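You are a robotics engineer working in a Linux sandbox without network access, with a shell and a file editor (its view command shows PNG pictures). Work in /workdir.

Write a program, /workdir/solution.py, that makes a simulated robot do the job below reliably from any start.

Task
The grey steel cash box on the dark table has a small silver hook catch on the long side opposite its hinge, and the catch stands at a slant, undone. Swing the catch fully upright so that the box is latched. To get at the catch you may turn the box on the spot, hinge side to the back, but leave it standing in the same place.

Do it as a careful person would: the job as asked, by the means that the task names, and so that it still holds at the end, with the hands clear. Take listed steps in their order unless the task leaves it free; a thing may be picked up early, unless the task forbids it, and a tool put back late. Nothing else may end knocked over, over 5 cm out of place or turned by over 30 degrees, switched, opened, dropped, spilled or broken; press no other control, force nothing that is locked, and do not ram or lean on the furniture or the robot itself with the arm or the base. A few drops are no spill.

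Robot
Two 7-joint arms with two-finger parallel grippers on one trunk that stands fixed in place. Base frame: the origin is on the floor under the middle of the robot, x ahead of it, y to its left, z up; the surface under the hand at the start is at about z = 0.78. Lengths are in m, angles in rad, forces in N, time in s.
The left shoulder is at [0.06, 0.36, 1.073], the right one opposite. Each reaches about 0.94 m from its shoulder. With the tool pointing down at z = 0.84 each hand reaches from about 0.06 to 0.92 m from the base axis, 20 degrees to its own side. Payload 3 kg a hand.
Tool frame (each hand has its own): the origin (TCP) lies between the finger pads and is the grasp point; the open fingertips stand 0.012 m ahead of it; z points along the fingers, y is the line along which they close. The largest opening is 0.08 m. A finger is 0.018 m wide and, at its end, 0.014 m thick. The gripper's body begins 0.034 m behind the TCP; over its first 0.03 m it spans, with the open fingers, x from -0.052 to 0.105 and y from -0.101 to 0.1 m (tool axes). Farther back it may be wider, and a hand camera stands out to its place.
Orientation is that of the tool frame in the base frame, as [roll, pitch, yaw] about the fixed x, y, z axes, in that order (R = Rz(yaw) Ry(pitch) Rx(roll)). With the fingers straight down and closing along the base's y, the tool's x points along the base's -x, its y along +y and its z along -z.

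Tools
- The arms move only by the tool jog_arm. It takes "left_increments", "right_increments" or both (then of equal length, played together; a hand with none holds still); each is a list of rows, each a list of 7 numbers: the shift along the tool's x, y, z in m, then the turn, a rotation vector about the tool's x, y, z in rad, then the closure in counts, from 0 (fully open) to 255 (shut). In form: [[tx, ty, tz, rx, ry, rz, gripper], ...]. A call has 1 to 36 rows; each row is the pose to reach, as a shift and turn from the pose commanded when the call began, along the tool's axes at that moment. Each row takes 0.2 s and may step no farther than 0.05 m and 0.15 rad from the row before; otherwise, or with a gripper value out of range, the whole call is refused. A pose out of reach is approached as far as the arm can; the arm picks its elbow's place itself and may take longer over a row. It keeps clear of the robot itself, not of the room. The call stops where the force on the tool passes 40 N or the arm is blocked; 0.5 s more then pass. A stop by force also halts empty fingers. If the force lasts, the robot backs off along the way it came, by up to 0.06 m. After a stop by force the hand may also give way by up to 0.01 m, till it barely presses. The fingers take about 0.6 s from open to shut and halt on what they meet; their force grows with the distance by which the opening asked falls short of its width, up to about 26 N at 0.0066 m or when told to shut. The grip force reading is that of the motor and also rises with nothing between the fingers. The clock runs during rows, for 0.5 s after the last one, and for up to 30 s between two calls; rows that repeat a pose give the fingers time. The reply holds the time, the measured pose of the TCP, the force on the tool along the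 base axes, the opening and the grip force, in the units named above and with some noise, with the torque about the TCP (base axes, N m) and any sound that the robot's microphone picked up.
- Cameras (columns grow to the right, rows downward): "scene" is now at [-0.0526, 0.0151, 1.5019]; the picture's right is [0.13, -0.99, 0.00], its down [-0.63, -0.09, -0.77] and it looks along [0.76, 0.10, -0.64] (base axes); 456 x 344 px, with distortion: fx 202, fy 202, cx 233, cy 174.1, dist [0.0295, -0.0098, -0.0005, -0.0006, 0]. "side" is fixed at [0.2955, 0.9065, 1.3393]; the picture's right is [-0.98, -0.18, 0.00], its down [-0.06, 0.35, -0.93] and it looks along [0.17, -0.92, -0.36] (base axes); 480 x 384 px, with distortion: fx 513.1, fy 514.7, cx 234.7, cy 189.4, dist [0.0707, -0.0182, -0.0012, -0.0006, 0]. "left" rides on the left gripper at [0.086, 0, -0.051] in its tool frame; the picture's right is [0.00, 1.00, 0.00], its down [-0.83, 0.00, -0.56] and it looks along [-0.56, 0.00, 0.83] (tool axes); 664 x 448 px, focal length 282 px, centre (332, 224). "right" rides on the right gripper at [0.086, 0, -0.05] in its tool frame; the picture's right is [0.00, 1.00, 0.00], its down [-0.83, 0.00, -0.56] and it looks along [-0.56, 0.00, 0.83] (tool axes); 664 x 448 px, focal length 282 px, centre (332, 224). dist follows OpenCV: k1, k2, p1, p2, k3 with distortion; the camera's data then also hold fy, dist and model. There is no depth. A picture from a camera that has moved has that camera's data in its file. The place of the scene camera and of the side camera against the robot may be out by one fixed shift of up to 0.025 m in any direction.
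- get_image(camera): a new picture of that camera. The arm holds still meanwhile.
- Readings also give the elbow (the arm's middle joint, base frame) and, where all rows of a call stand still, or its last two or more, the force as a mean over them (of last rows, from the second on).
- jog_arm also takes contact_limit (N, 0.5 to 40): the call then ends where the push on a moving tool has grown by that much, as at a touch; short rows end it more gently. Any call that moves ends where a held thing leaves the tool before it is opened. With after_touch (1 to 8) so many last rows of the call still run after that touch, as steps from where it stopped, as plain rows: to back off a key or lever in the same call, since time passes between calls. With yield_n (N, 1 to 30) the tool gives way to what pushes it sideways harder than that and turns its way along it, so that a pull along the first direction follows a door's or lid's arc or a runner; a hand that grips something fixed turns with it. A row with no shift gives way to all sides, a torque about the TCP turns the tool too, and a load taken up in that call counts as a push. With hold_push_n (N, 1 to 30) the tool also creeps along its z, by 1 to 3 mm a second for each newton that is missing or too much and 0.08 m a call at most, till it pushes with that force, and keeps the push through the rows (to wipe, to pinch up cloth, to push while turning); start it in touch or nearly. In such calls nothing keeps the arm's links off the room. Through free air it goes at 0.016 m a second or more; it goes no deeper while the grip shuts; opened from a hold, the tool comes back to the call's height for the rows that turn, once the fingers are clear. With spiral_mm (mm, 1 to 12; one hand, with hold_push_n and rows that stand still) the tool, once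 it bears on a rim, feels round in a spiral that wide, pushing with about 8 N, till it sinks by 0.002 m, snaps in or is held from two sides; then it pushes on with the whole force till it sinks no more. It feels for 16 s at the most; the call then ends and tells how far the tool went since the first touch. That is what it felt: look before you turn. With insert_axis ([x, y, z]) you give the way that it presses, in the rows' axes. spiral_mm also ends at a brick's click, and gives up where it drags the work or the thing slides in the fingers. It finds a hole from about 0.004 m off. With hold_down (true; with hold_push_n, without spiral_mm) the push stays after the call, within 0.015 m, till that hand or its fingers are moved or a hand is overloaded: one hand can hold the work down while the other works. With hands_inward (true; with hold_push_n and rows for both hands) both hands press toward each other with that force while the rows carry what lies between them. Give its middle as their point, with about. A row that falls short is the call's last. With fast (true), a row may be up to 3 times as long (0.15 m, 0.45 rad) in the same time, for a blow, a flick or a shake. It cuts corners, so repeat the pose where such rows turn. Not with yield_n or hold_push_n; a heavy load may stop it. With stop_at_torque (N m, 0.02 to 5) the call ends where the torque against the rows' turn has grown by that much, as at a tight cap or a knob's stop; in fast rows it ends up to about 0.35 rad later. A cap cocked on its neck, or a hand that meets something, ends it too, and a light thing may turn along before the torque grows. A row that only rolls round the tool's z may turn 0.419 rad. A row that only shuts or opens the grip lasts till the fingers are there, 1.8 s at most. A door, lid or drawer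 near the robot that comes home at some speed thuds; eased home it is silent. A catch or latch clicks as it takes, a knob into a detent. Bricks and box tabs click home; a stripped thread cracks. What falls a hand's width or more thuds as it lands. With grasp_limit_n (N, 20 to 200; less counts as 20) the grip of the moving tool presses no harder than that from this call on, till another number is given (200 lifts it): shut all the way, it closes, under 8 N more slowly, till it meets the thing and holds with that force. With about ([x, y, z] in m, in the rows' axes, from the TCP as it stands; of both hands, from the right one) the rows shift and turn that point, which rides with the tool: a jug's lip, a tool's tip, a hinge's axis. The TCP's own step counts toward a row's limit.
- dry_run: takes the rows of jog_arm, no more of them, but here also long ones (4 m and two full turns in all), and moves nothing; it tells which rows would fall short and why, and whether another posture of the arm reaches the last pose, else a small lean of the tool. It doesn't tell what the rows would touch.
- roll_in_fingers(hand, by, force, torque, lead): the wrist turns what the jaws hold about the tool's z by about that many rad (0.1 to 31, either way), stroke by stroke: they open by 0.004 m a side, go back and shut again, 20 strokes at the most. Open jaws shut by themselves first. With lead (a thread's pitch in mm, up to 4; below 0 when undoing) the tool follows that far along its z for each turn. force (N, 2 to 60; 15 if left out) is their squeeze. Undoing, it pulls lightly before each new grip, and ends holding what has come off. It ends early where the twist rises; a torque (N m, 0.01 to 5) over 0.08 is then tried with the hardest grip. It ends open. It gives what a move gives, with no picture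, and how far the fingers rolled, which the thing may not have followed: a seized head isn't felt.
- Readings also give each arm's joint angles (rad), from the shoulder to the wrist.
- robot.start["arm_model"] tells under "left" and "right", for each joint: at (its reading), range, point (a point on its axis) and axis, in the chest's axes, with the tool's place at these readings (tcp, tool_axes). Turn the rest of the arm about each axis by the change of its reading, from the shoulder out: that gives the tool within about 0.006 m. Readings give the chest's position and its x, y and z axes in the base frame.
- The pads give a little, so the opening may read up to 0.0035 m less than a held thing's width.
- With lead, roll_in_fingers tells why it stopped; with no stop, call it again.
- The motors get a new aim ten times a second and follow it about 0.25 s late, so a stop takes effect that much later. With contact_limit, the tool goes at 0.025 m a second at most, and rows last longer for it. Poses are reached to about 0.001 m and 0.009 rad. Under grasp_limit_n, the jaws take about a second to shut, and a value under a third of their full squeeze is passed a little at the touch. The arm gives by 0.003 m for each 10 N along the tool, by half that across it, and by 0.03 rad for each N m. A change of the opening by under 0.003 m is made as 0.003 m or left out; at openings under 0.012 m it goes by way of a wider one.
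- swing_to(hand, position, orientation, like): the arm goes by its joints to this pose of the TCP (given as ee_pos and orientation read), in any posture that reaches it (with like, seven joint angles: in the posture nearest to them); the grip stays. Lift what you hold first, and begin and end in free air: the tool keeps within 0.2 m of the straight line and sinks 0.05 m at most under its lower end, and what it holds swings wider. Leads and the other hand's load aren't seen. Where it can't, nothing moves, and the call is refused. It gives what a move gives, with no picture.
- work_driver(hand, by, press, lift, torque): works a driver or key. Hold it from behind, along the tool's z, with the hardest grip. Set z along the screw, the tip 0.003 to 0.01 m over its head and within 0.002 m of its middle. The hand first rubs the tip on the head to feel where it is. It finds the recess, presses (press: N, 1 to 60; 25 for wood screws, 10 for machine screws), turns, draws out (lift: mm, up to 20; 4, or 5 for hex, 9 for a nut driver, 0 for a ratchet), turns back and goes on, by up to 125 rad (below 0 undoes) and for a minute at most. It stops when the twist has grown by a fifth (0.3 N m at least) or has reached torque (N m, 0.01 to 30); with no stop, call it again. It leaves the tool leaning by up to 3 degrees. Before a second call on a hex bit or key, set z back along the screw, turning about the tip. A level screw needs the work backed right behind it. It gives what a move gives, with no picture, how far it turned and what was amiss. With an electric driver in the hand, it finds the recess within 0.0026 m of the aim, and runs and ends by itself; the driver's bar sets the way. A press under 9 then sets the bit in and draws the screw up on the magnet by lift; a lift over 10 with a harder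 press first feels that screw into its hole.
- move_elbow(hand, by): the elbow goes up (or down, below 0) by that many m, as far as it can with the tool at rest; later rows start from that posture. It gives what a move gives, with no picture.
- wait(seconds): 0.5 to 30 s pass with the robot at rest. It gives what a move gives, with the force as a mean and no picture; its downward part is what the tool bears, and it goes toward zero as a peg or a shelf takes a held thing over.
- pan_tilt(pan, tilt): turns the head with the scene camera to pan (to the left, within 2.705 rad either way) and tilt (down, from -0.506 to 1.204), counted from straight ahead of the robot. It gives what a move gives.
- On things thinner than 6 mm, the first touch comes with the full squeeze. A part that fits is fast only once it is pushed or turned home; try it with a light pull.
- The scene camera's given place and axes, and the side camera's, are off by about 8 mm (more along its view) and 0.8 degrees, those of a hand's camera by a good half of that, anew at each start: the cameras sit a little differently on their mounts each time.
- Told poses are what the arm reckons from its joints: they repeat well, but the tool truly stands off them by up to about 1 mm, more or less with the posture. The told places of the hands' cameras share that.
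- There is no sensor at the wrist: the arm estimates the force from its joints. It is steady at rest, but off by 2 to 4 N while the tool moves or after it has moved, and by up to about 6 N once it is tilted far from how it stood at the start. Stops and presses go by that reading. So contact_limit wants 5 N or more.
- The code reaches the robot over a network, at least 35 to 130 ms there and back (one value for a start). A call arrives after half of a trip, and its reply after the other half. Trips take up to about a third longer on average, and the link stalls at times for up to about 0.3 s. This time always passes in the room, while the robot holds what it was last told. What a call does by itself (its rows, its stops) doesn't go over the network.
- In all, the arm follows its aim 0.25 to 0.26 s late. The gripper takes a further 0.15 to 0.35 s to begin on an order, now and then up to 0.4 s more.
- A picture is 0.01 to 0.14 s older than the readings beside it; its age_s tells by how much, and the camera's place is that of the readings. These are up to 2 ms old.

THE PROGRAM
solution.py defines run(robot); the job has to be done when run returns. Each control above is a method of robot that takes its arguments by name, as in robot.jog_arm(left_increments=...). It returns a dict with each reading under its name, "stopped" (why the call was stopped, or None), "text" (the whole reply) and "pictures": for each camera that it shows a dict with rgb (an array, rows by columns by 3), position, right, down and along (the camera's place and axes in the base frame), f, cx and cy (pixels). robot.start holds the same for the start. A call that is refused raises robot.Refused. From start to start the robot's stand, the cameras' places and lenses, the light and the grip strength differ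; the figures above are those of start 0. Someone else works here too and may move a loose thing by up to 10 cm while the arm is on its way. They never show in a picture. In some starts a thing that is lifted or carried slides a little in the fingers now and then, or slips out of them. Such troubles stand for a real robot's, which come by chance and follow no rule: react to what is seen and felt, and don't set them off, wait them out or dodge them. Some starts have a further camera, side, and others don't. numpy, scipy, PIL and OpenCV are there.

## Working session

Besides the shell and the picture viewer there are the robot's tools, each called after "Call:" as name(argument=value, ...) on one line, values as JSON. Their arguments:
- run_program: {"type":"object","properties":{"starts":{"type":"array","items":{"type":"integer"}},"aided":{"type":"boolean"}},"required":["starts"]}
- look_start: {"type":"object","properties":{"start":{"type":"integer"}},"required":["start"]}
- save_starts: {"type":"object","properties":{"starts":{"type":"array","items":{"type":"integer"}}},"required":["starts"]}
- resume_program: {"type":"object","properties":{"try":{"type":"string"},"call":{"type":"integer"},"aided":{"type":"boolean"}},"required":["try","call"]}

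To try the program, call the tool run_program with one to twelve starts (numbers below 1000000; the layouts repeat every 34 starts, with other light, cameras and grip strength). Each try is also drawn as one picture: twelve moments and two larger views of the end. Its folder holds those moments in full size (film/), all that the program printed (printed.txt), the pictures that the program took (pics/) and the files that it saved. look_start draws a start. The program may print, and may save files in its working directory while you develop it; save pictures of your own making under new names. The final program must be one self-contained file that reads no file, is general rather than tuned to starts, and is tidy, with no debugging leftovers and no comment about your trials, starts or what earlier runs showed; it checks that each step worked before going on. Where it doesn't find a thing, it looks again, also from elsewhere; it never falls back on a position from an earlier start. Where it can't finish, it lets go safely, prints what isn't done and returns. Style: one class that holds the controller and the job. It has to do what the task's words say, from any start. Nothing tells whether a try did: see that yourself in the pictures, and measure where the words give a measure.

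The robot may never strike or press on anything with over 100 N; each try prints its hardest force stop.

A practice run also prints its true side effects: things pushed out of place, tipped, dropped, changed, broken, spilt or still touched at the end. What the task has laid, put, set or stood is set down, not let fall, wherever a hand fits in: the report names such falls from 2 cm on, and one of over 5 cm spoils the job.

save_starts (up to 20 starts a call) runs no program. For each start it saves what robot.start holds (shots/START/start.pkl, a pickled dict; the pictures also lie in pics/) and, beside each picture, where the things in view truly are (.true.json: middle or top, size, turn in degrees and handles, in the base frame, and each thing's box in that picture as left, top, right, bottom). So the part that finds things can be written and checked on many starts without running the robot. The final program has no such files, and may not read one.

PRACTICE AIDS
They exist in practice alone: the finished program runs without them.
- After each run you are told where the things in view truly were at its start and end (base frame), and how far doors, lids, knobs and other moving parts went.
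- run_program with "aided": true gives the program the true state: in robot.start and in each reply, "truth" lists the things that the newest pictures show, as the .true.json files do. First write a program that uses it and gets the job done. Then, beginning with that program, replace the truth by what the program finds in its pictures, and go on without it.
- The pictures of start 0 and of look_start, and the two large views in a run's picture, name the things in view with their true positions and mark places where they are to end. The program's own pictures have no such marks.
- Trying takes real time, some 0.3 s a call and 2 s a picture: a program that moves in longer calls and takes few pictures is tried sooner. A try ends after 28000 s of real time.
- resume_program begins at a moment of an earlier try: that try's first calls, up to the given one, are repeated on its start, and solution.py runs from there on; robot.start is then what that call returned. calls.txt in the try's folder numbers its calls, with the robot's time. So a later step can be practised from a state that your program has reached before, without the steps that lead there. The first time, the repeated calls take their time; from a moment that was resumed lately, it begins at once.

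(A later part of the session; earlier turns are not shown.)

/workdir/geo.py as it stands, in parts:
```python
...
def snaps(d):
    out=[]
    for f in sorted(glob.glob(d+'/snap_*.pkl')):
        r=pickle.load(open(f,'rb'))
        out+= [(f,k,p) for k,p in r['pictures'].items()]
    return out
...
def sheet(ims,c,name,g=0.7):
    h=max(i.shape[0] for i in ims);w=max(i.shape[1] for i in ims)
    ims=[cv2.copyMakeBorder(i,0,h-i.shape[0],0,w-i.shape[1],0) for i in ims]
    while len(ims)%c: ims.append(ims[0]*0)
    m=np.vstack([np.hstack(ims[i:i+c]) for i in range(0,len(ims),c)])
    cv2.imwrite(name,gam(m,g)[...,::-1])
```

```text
move t 11.2 err [-0.0007  0.0002 -0.    ] rot [ 0.001  0.004 -0.   ] F [0.4, 1.9, 3.5] stop None []
   truth [0.6, -0.1, 0.806] -150.0 42.0 [0.499, -0.055, 0.812] -0.0
move t 13.6 err [-0.0004 -0.0005  0.0007] rot [-0.004 -0.001 -0.   ] F [-1.4, -1.3, 2.8] stop None []
   truth [0.6, -0.1, 0.806] -150.0 37.4 [0.499, -0.055, 0.812] -0.0
move t 15.6 err [ 0.0001 -0.0001  0.0017] rot [-0.002  0.001 -0.   ] F [-1.7, -1.2, 5.1] stop None []
   truth [0.6, -0.1, 0.806] -150.0 17.0 [0.499, -0.055, 0.812] -0.0
move t 17.4 err [ 0.0004 -0.      0.0012] rot [ 0.007  0.001 -0.003] F [-1.5, -2.3, 8.2] stop None []
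   truth [0.6, -0.1, 0.806] -150.0 5.9 [0.499, -0.055, 0.812] -0.0
move t 18.8 err [-0.      0.0001 -0.0007] rot [-0.001  0.002 -0.002] F [0.3, -1.4, 6.9] stop None []
move t 19.9 err [-0.0004  0.0009 -0.0024] rot [-0.003 -0.001  0.002] F [1.4, -0.9, 0.9] stop None []
   truth [0.6, -0.1, 0.806] -150.0 18.6 [0.499, -0.055, 0.812] -0.0
move t 21.6 err [ 0.0001 -0.0003  0.0001] rot [-0.003 -0.005  0.002] F [1.0, 0.6, 1.2] stop None []
   truth [0.6, -0.1, 0.806] -150.0 18.6 [0.499, -0.055, 0.812] -0.0
move t 23.2 err [-0.0004  0.0003 -0.0006] rot [0.001 0.003 0.002] F [1.3, 0.3, 0.1] stop None []

start 10: the program ran to its end; ended at 22 s after 24 calls; force stops 0; side effects: none; picture: runs/005_start10/film.png
truly, at the start (base frame, m): cash box catch middle [0.438, -0.012, 0.821], turned to 42.0 degrees (shut 0.0, open 80.0); storage box left latch middle [0.719, -0.336, 0.926], turned to -0.0 degrees (shut 0.0, open 120.0); cash box lid middle [0.55, -0.049, 0.861], turned to -0.0 degrees (shut 0.0, open 105.0); cash box middle [0.55, -0.05, 0.806], turned -150.0 degrees; charging stand middle [0.8, 0.5, 0.826], turned -90.0 degrees; storage box middle [0.73, -0.481, 0.855], turned -86.0 degrees; puzzle cube top layer middle [0.603, -0.552, 0.828], turned to 0.0 degrees (shut 0.0, open 360.0); puzzle cube middle layer middle [0.603, -0.552, 0.808], turned to 0.0 degrees (shut 0.0, open 360.0); puzzle cube middle [0.603, -0.552, 0.789], turned -69.0 degrees
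truly, at the end (base frame, m): cash box catch middle [0.443, -0.009, 0.826], turned to 14.9 degrees (shut 0.0, open 80.0); cash box lid middle [0.55, -0.049, 0.861], turned to -0.0 degrees (shut 0.0, open 105.0); storage box left latch middle [0.719, -0.336, 0.926], turned to -0.0 degrees (shut 0.0, open 120.0); cash box middle [0.55, -0.05, 0.806], turned -150.0 degrees; storage box middle [0.73, -0.481, 0.855], turned -86.0 degrees; puzzle cube top layer middle [0.603, -0.552, 0.828], turned to 0.0 degrees (shut 0.0, open 360.0); puzzle cube middle layer middle [0.603, -0.552, 0.808], turned to 0.0 degrees (shut 0.0, open 360.0); puzzle cube middle [0.603, -0.552, 0.789], turned -69.0 degrees
truly, parts that move: cash box catch turns from 0 (shut) to 80 (open) degrees: 42 at the start, 1.9 to 42 on the way, 14.9 at the end; storage box left latch turns from 0 (shut) to 120 (open) degrees: -0 at the start, -0 to -0 on the way, -0 at the end; cash box lid turns from 0 (shut) to 105 (open) degrees: -0 at the start, -0 to -0 on the way, -0 at the end; puzzle cube top layer turns from 0 (shut) to 360 (open) degrees: 0 at the start, 0 to 0 on the way, 0 at the end; puzzle cube middle layer turns from 0 (shut) to 360 (open) degrees: 0 at the start, 0 to 0 on the way, 0 at the end
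   truth [0.55, -0.05, 0.806] -150.0 42.0 [0.449, -0.005, 0.812] -0.0
move t 2.6 err [-0.0007  0.0003 -0.0003] rot [ 0.004  0.    -0.001] F [-0.2, 1.4, 1.3] stop None []
   truth [0.55, -0.05, 0.806] -150.0 42.0 [0.449, -0.005, 0.812] -0.0
move t 4.5 err [-0.0001  0.0001 -0.0003] rot [-0.002 -0.002  0.007] F [1.2, 0.8, 0.2] stop None []
   truth [0.55, -0.05, 0.806] -150.0 42.0 [0.449, -0.005, 0.812] -0.0
move t 5.9 err [-0.0006  0.0001  0.0001] rot [ 0.004 -0.001 -0.005] F [-0.4, 2.5, 0.9] stop None []
   truth [0.55, -0.05, 0.806] -150.0 42.0 [0.449, -0.005, 0.812] -0.0
move t 7.0 err [0.0006 0.0005 0.0002] rot [-0.004 -0.003 -0.001] F [0.3, 0.5, 0.3] stop None []
   truth [0.55, -0.05, 0.806] -150.0 42.0 [0.449, -0.005, 0.812] -0.0
move t 8.8 err [-0.0007 -0.001  -0.0002] rot [-0.001  0.008 -0.003] F [0.6, 1.6, 1.2] stop None []
   truth [0.55, -0.05, 0.806] -150.0 42.0 [0.449, -0.005, 0.812] -0.0
move t 10.5 err [ 0.0003 -0.0001  0.0001] rot [ 0.006 -0.001  0.005] F [0.2, 1.6, -0.1] stop None []
   truth [0.55, -0.05, 0.806] -150.0 42.0 [0.449, -0.005, 0.812] -0.0
move t 12.6 err [-0.0006 -0.0002  0.0005] rot [-0.002 -0.003 -0.001] F [-4.5, -0.8, 4.1] stop None []
   truth [0.55, -0.05, 0.806] -150.0 34.0 [0.449, -0.005, 0.812] -0.0
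move t 14.6 err [-0.0002  0.0004  0.0021] rot [-0.001  0.001 -0.003] F [-3.2, 0.7, 5.7] stop None []
   truth [0.55, -0.05, 0.806] -150.0 9.2 [0.449, -0.005, 0.812] -0.0
move t 15.9 err [0.0002 0.0002 0.0012] rot [ 0.001  0.003 -0.001] F [-4.3, 2.9, 10.5] stop None []
   truth [0.55, -0.05, 0.806] -150.0 1.9 [0.449, -0.005, 0.812] -0.0
move t 17.2 err [ 0.0006  0.0004 -0.0003] rot [ 0.     0.001 -0.003] F [-4.5, 2.9, 8.8] stop None []
move t 18.1 err [ 0.0007 -0.0006 -0.0037] rot [-0.004 -0.001  0.006] F [0.5, 1.9, 0.4] stop None []
   truth [0.55, -0.05, 0.806] -150.0 14.9 [0.449, -0.005, 0.812] -0.0
move t 19.8 err [-0.0006  0.0005  0.0006] rot [-0.002  0.001 -0.001] F [0.8, 1.0, -0.3] stop None []
   truth [0.55, -0.05, 0.806] -150.0 14.9 [0.449, -0.005, 0.812] -0.0
move t 22.0 err [ 0.0002 -0.0018 -0.0007] rot [ 0.001 -0.005 -0.001] F [-0.6, 1.9, -0.3] stop None []

start 11: the program ran to its end; ended at 21 s after 24 calls; force stops 0; side effects: none; picture: runs/005_start11/film.png
truly, at the start (base frame, m): cash box catch middle [0.488, -0.012, 0.821], turned to 42.0 degrees (shut 0.0, open 80.0); cash box lid middle [0.6, -0.049, 0.861], turned to -0.0 degrees (shut 0.0, open 105.0); storage box left latch middle [0.769, -0.336, 0.926], turned to -0.0 degrees (shut 0.0, open 120.0); cash box middle [0.6, -0.05, 0.806], turned -150.0 degrees; storage box middle [0.78, -0.481, 0.855], turned -86.0 degrees; puzzle cube top layer middle [0.653, -0.552, 0.828], turned to 0.0 degrees (shut 0.0, open 360.0); puzzle cube middle layer middle [0.653, -0.552, 0.808], turned to 0.0 degrees (shut 0.0, open 360.0); puzzle cube middle [0.653, -0.552, 0.789], turned -69.0 degrees
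truly, at the end (base frame, m): cash box catch middle [0.497, -0.006, 0.827], turned to 0.0 degrees (shut 0.0, open 80.0); cash box lid middle [0.6, -0.049, 0.861], turned to -0.0 degrees (shut 0.0, open 105.0); cash box middle [0.601, -0.05, 0.806], turned -150.0 degrees; storage box left latch middle [0.769, -0.336, 0.926], turned to -0.0 degrees (shut 0.0, open 120.0); storage box middle [0.78, -0.481, 0.855], turned -86.0 degrees; puzzle cube top layer middle [0.653, -0.552, 0.828], turned to 0.0 degrees (shut 0.0, open 360.0); puzzle cube middle layer middle [0.653, -0.552, 0.808], turned to 0.0 degrees (shut 0.0, open 360.0); puzzle cube middle [0.653, -0.552, 0.789], turned -69.0 degrees
truly, parts that move: cash box catch turns from 0 (shut) to 80 (open) degrees: 42 at the start, -0 to 42 on the way, 0 at the end; cash box lid turns from 0 (shut) to 105 (open) degrees: -0 at the start, -0 to -0 on the way, -0 at the end; storage box left latch turns from 0 (shut) to 120 (open) degrees: -0 at the start, -0 to -0 on the way, -0 at the end; puzzle cube top layer turns from 0 (shut) to 360 (open) degrees: 0 at the start, 0 to 0 on the way, 0 at the end; puzzle cube middle layer turns from 0 (shut) to 360 (open) degrees: 0 at the start, 0 to 0 on the way, 0 at the end
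   truth [0.6, -0.05, 0.806] -150.0 42.0 [0.499, -0.005, 0.812] -0.0
move t 2.6 err [-0.0003  0.0002  0.    ] rot [-0.004 -0.002 -0.002] F [-2.7, -0.2, 0.4] stop None []
   truth [0.6, -0.05, 0.806] -150.0 42.0 [0.499, -0.005, 0.812] -0.0
move t 4.4 err [ 0.0006  0.0004 -0.0006] rot [ 0.005  0.004 -0.   ] F [1.9, -0.5, -1.7] stop None []
   truth [0.6, -0.05, 0.806] -150.0 42.0 [0.499, -0.005, 0.812] -0.0
move t 5.8 err [-0.0004 -0.      0.0006] rot [ 0.004 -0.001  0.002] F [1.0, 0.2, 0.2] stop None []
   truth [0.6, -0.05, 0.806] -150.0 42.0 [0.499, -0.005, 0.812] -0.0
move t 6.8 err [ 0.0004 -0.0006 -0.0004] rot [-0.008 -0.001  0.002] F [-0.2, -0.4, -3.7] stop None []
   truth [0.6, -0.05, 0.806] -150.0 42.0 [0.499, -0.005, 0.812] -0.0
move t 8.7 err [-0.0004  0.0006 -0.0005] rot [ 0.003  0.001 -0.   ] F [0.7, -1.2, -0.9] stop None []
   truth [0.6, -0.05, 0.806] -150.0 42.0 [0.499, -0.005, 0.812] -0.0
move t 10.3 err [-0.0001 -0.0002  0.0004] rot [ 0.003  0.001 -0.   ] F [1.6, -0.7, -0.7] stop None []
   truth [0.6, -0.05, 0.806] -150.0 42.0 [0.499, -0.005, 0.812] -0.0
move t 12.7 err [ 0.0002  0.0001 -0.0007] rot [-0.005 -0.004 -0.005] F [-0.4, 0.5, -2.2] stop None []
   truth [0.601, -0.05, 0.806] -150.0 20.9 [0.5, -0.004, 0.812] -0.0
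move t 14.1 err [0.0004 0.     0.001 ] rot [0.004 0.001 0.002] F [-0.6, -1.3, -1.5] stop None []
   truth [0.601, -0.05, 0.806] -150.0 10.4 [0.5, -0.004, 0.812] -0.0
move t 15.5 err [-0.0004 -0.0005 -0.0005] rot [ 0.003  0.001 -0.   ] F [0.3, -1.2, -2.8] stop None []
   truth [0.601, -0.05, 0.806] -150.0 -0.0 [0.5, -0.004, 0.812] -0.0
move t 16.5 err [-0.0001  0.0007  0.0005] rot [-0.007  0.001  0.005] F [1.8, -1.1, -1.0] stop None []
move t 17.5 err [ 0. -0. -0.] rot [ 0.001  0.001 -0.006] F [1.3, -1.1, -2.7] stop None []
   truth [0.601, -0.05, 0.806] -150.0 0.0 [0.5, -0.004, 0.812] -0.0
move t 19.1 err [ 0.     -0.0004 -0.0003] rot [-0.001 -0.005  0.001] F [0.7, -1.5, -2.1] stop None []
   truth [0.601, -0.05, 0.806] -150.0 0.0 [0.5, -0.004, 0.812] -0.0
move t 20.5 err [-0.0004  0.0006 -0.0007] rot [ 0.    -0.001 -0.   ] F [1.3, -2.4, -1.8] stop None []

start 12: the program ran to its end; ended at 22 s after 24 calls; force stops 0; side effects: none; picture: runs/005_start12/film.png
truly, at the start (base frame, m): cash box catch middle [0.488, -0.062, 0.821], turned to 42.0 degrees (shut 0.0, open 80.0); cash box lid middle [0.599, -0.099, 0.861], turned to -0.0 degrees (shut 0.0, open 105.0); cash box middle [0.6, -0.1, 0.806], turned -150.0 degrees; storage box left latch middle [0.769, -0.386, 0.926], turned to -0.0 degrees (shut 0.0, open 120.0); puzzle cube top layer middle [0.653, -0.602, 0.828], turned to 0.0 degrees (shut 0.0, open 360.0); puzzle cube middle layer middle [0.653, -0.602, 0.808], turned to 0.0 degrees (shut 0.0, open 360.0); storage box middle [0.78, -0.531, 0.855], turned -86.0 degrees; puzzle cube middle [0.653, -0.602, 0.789], turned -69.0 degrees; charging stand middle [0.85, 0.45, 0.826], turned -90.0 degrees
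truly, at the end (base frame, m): cash box catch middle [0.493, -0.058, 0.826], turned to 15.2 degrees (shut 0.0, open 80.0); cash box lid middle [0.6, -0.099, 0.861], turned to -0.0 degrees (shut 0.0, open 105.0); cash box middle [0.6, -0.099, 0.806], turned -150.0 degrees; storage box left latch middle [0.769, -0.386, 0.926], turned to -0.0 degrees (shut 0.0, open 120.0); puzzle cube top layer middle [0.653, -0.602, 0.828], turned to 0.0 degrees (shut 0.0, open 360.0); puzzle cube middle layer middle [0.653, -0.602, 0.808], turned to 0.0 degrees (shut 0.0, open 360.0); storage box middle [0.78, -0.531, 0.855], turned -86.0 degrees; puzzle cube middle [0.653, -0.602, 0.789], turned -69.0 degrees
truly, parts that move: cash box catch turns from 0 (shut) to 80 (open) degrees: 42 at the start, 1.4 to 42 on the way, 15.2 at the end; cash box lid turns from 0 (shut) to 105 (open) degrees: -0 at the start, -0 to -0 on the way, -0 at the end; storage box left latch turns from 0 (shut) to 120 (open) degrees: -0 at the start, -0 to -0 on the way, -0 at the end; puzzle cube top layer turns from 0 (shut) to 360 (open) degrees: 0 at the start, 0 to 0 on the way, 0 at the end; puzzle cube middle layer turns from 0 (shut) to 360 (open) degrees: 0 at the start, 0 to 0 on the way, 0 at the end
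   truth [0.6, -0.1, 0.806] -150.0 42.0 [0.499, -0.055, 0.812] -0.0
move t 2.6 err [-0.0001 -0.0002 -0.0002] rot [ 0.002 -0.002 -0.   ] F [0.5, 2.5, 0.5] stop None []
   truth [0.6, -0.1, 0.806] -150.0 42.0 [0.499, -0.055, 0.812] -0.0
move t 4.5 err [-0.0001 -0.0001  0.0005] rot [ 0.    -0.001 -0.   ] F [1.5, -0.3, 3.9] stop None []
   truth [0.6, -0.1, 0.806] -150.0 42.0 [0.499, -0.055, 0.812] -0.0
move t 6.0 err [-0.0005 -0.0002  0.0002] rot [-0.003  0.002  0.002] F [1.3, 2.1, -0.3] stop None []
   truth [0.6, -0.1, 0.806] -150.0 42.0 [0.499, -0.055, 0.812] -0.0
move t 7.1 err [ 0.0005  0.0005 -0.0006] rot [ 0.001  0.001 -0.001] F [0.8, 0.3, 0.1] stop None []
   truth [0.6, -0.1, 0.806] -150.0 42.0 [0.499, -0.055, 0.812] -0.0
move t 9.0 err [ 0.0001 -0.0005  0.0003] rot [0.001 0.002 0.002] F [1.6, -0.2, 0.8] stop None []
   truth [0.6, -0.1, 0.806] -150.0 42.0 [0.499, -0.055, 0.812] -0.0
move t 10.7 err [ 0.      0.0004 -0.    ] rot [0.001 0.001 0.002] F [-0.3, 2.0, 1.4] stop None []
   truth [0.6, -0.1, 0.806] -150.0 42.0 [0.499, -0.055, 0.812] -0.0
move t 13.4 err [-0.0012 -0.0007  0.0014] rot [ 0.001 -0.006 -0.001] F [-2.9, 2.4, 4.2] stop None []
   truth [0.6, -0.1, 0.806] -150.0 21.7 [0.499, -0.055, 0.812] -0.0
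move t 14.9 err [ 0.0009 -0.0002  0.0023] rot [ 0.003  0.006 -0.001] F [-4.4, 1.5, 10.0] stop None []
   truth [0.6, -0.1, 0.806] -150.0 8.2 [0.499, -0.055, 0.812] -0.0
move t 16.2 err [-0.     -0.0007  0.0019] rot [ 0.     0.004 -0.003] F [-3.3, -2.0, 8.6] stop None []
   truth [0.6, -0.1, 0.806] -150.0 1.4 [0.499, -0.055, 0.812] -0.0
move t 17.3 err [ 0.0002 -0.0004 -0.0002] rot [ 0.002  0.004 -0.005] F [-2.2, 1.2, 10.0] stop None []
move t 18.3 err [ 0.0001  0.0021 -0.0051] rot [-0.011 -0.008  0.01 ] F [1.1, 0.1, -0.2] stop None []
   truth [0.6, -0.099, 0.806] -150.0 15.2 [0.499, -0.054, 0.812] -0.0
move t 20.0 err [-0.0004  0.0003 -0.0004] rot [ 0.004 -0.006  0.001] F [-0.6, -1.9, 2.2] stop None []
   truth [0.6, -0.099, 0.806] -150.0 15.2 [0.499, -0.054, 0.812] -0.0
move t 21.5 err [ 0.0001 -0.0002  0.    ] rot [-0.003  0.001  0.002] F [-0.5, -0.3, 0.8] stop None []

start 13: the program ran to its end; ended at 22 s after 24 calls; force stops 0; side effects: none; picture: runs/005_start13/film.png
truly, at the start (base frame, m): cash box catch middle [0.438, -0.012, 0.821], turned to 42.0 degrees (shut 0.0, open 80.0); cash box lid middle [0.55, -0.049, 0.861], turned to -0.0 degrees (shut 0.0, open 105.0); storage box left latch middle [0.719, -0.336, 0.926], turned to -0.0 degrees (shut 0.0, open 120.0); cash box middle [0.55, -0.05, 0.806], turned -150.0 degrees; puzzle cube top layer middle [0.603, -0.552, 0.828], turned to 0.0 degrees (shut 0.0, open 360.0); storage box middle [0.73, -0.481, 0.855], turned -86.0 degrees; puzzle cube middle layer middle [0.603, -0.552, 0.808], turned to 0.0 degrees (shut 0.0, open 360.0); puzzle cube middle [0.603, -0.552, 0.789], turned -69.0 degrees
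truly, at the end (base frame, m): cash box catch middle [0.441, -0.009, 0.825], turned to 19.1 degrees (shut 0.0, open 80.0); cash box lid middle [0.549, -0.049, 0.861], turned to -0.0 degrees (shut 0.0, open 105.0); cash box middle [0.55, -0.05, 0.806], turned -150.0 degrees; storage box left latch middle [0.719, -0.336, 0.926], turned to -0.0 degrees (shut 0.0, open 120.0); puzzle cube top layer middle [0.603, -0.552, 0.828], turned to 0.0 degrees (shut 0.0, open 360.0); storage box middle [0.73, -0.481, 0.855], turned -86.0 degrees; puzzle cube middle layer middle [0.603, -0.552, 0.808], turned to 0.0 degrees (shut 0.0, open 360.0); puzzle cube middle [0.603, -0.552, 0.789], turned -69.0 degrees
truly, parts that move: cash box catch turns from 0 (shut) to 80 (open) degrees: 42 at the start, 5.8 to 42 on the way, 19.1 at the end; cash box lid turns from 0 (shut) to 105 (open) degrees: -0 at the start, -0 to -0 on the way, -0 at the end; storage box left latch turns from 0 (shut) to 120 (open) degrees: -0 at the start, -0 to -0 on the way, -0 at the end; puzzle cube top layer turns from 0 (shut) to 360 (open) degrees: 0 at the start, 0 to 0 on the way, 0 at the end; puzzle cube middle layer turns from 0 (shut) to 360 (open) degrees: 0 at the start, 0 to 0 on the way, 0 at the end
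   truth [0.55, -0.05, 0.806] -150.0 42.0 [0.449, -0.005, 0.812] -0.0
move t 2.6 err [-0.0002 -0.0001 -0.0001] rot [ 0.004 -0.002  0.002] F [1.5, 0.6, 0.9] stop None []
   truth [0.55, -0.05, 0.806] -150.0 42.0 [0.449, -0.005, 0.812] -0.0
move t 4.7 err [-0.0002 -0.0001  0.    ] rot [-0.006 -0.001 -0.001] F [-1.3, -0.4, 0.7] stop None []
   truth [0.55, -0.05, 0.806] -150.0 42.0 [0.449, -0.005, 0.812] -0.0
move t 6.2 err [ 0.0001 -0.     -0.0005] rot [0.002 0.004 0.004] F [0.6, 1.4, 0.8] stop None []
   truth [0.55, -0.05, 0.806] -150.0 42.0 [0.449, -0.005, 0.812] -0.0
move t 7.5 err [ 0.0001 -0.0004  0.0003] rot [ 0.003 -0.003 -0.001] F [-0.5, 1.2, 0.7] stop None []
   truth [0.55, -0.05, 0.806] -150.0 42.0 [0.449, -0.005, 0.812] -0.0
move t 9.4 err [-0.0003  0.0005 -0.0001] rot [0.003 0.003 0.001] F [0.5, 0.7, 1.0] stop None []
   truth [0.55, -0.05, 0.806] -150.0 42.0 [0.449, -0.005, 0.812] -0.0
move t 11.1 err [ 0.0003 -0.0001 -0.0002] rot [-0.005 -0.003  0.002] F [-1.5, 1.1, -0.3] stop None []
   truth [0.55, -0.05, 0.806] -150.0 42.0 [0.449, -0.005, 0.812] -0.0
move t 13.7 err [-0.0007 -0.0009  0.0011] rot [ 0.     0.004 -0.001] F [-2.9, -0.6, 2.3] stop None []
   truth [0.55, -0.05, 0.806] -150.0 29.2 [0.449, -0.005, 0.812] -0.0
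move t 15.4 err [0.0007 0.     0.0021] rot [ 0.004 -0.003 -0.003] F [-3.2, -0.8, 4.5] stop None []
   truth [0.55, -0.05, 0.806] -150.0 12.4 [0.449, -0.005, 0.812] -0.0
move t 16.7 err [ 0.0003 -0.0005  0.0015] rot [-0.005  0.004 -0.003] F [-4.0, -1.0, 9.2] stop None []
   truth [0.55, -0.05, 0.806] -150.0 5.8 [0.449, -0.005, 0.812] -0.0
move t 18.0 err [ 0.0006  0.0001 -0.0004] rot [ 0.004 -0.001  0.001] F [-3.5, -1.8, 8.3] stop None []
move t 19.0 err [-0.0004  0.0009 -0.0036] rot [-0.001 -0.006  0.005] F [-1.7, -1.8, 0.8] stop None []
   truth [0.55, -0.05, 0.806] -150.0 19.1 [0.449, -0.004, 0.812] -0.0
move t 20.7 err [-0.0003 -0.0003 -0.0001] rot [0.001 0.004 0.002] F [-0.9, 0.2, -0.2] stop None []
   truth [0.55, -0.05, 0.806] -150.0 19.1 [0.449, -0.004, 0.812] -0.0
move t 22.3 err [ 0.0004  0.0008 -0.0002] rot [-0.005  0.001 -0.005] F [-0.3, -0.9, -0.6] stop None []
```

```bash
cd /workdir; cat > t2.py <<'E'
from geo import *
import sys
ims=[]
for s in (2,12,11):
  for f,k,p in snaps(f'runs/005_start{s}')[5:10]:
    ims.append(cv2.resize(p['rgb'][::-1,::-1][0:220,200:400],None,fx=2,fy=2,interpolation=cv2.INTER_CUBIC))
sheet(ims,5,'v/g.png',0.6)
E
python3 t2.py
```

```text
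(no output)
```

View /workdir/v/g.png

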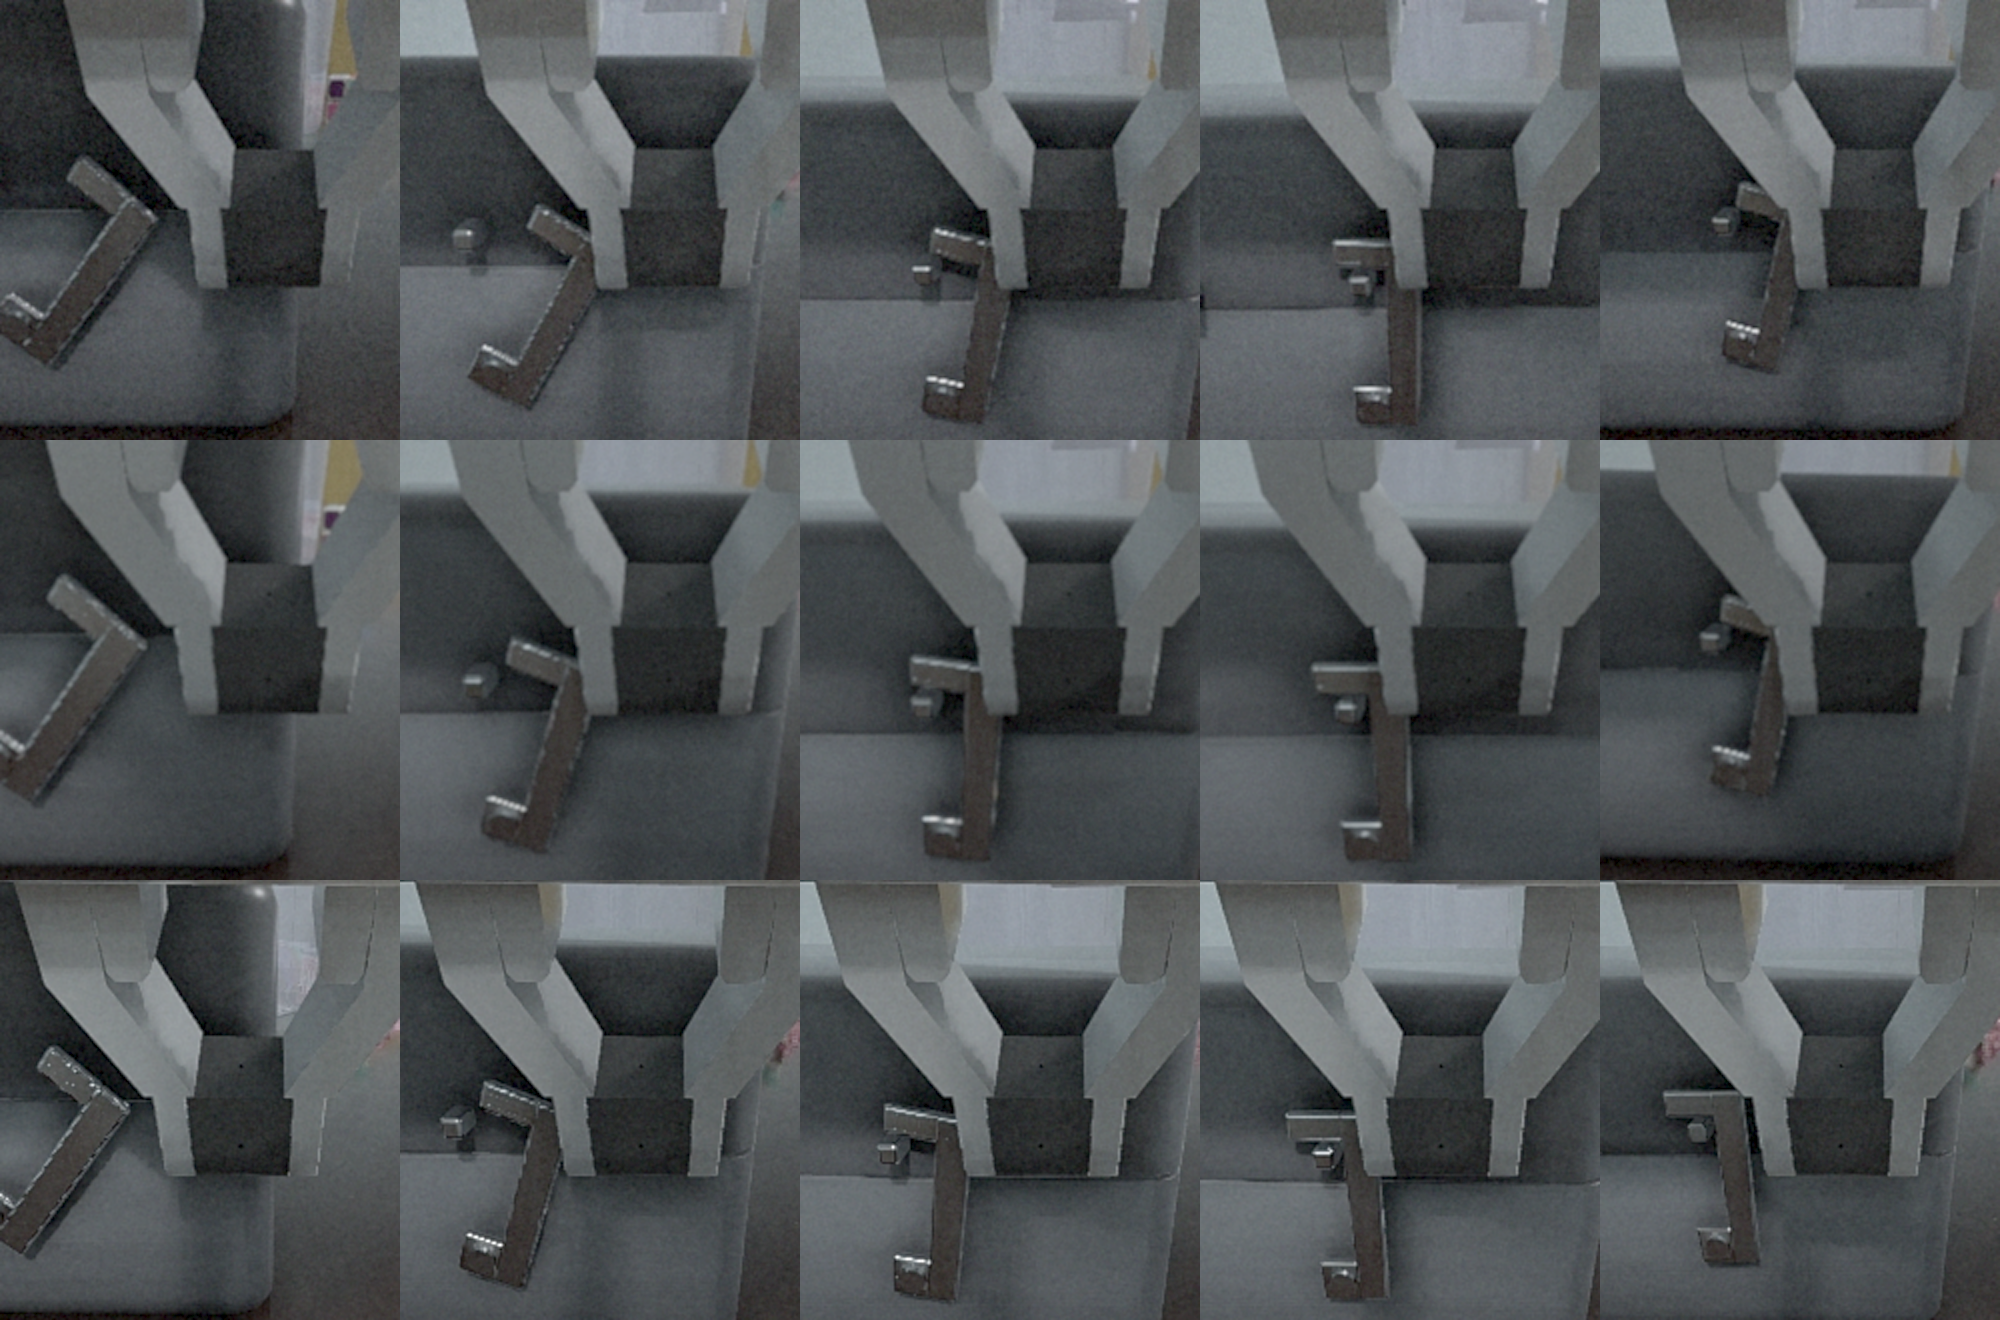

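```bash
cd /workdir; cat > t3.py <<'E'
from geo import *
S={s:snaps(f'runs/005_start{s}') for s in range(2,14)}
for i,nm in((0,'top'),(1,'mid'),(3,'close')):
    sheet([cv2.resize(S[s][i][2]['rgb'],None,fx=.75,fy=.75,interpolation=cv2.INTER_AREA) for s in S],4,f'v/{nm}.png',0.7)
E
python3 t3.py
```

```text
(no output)
```

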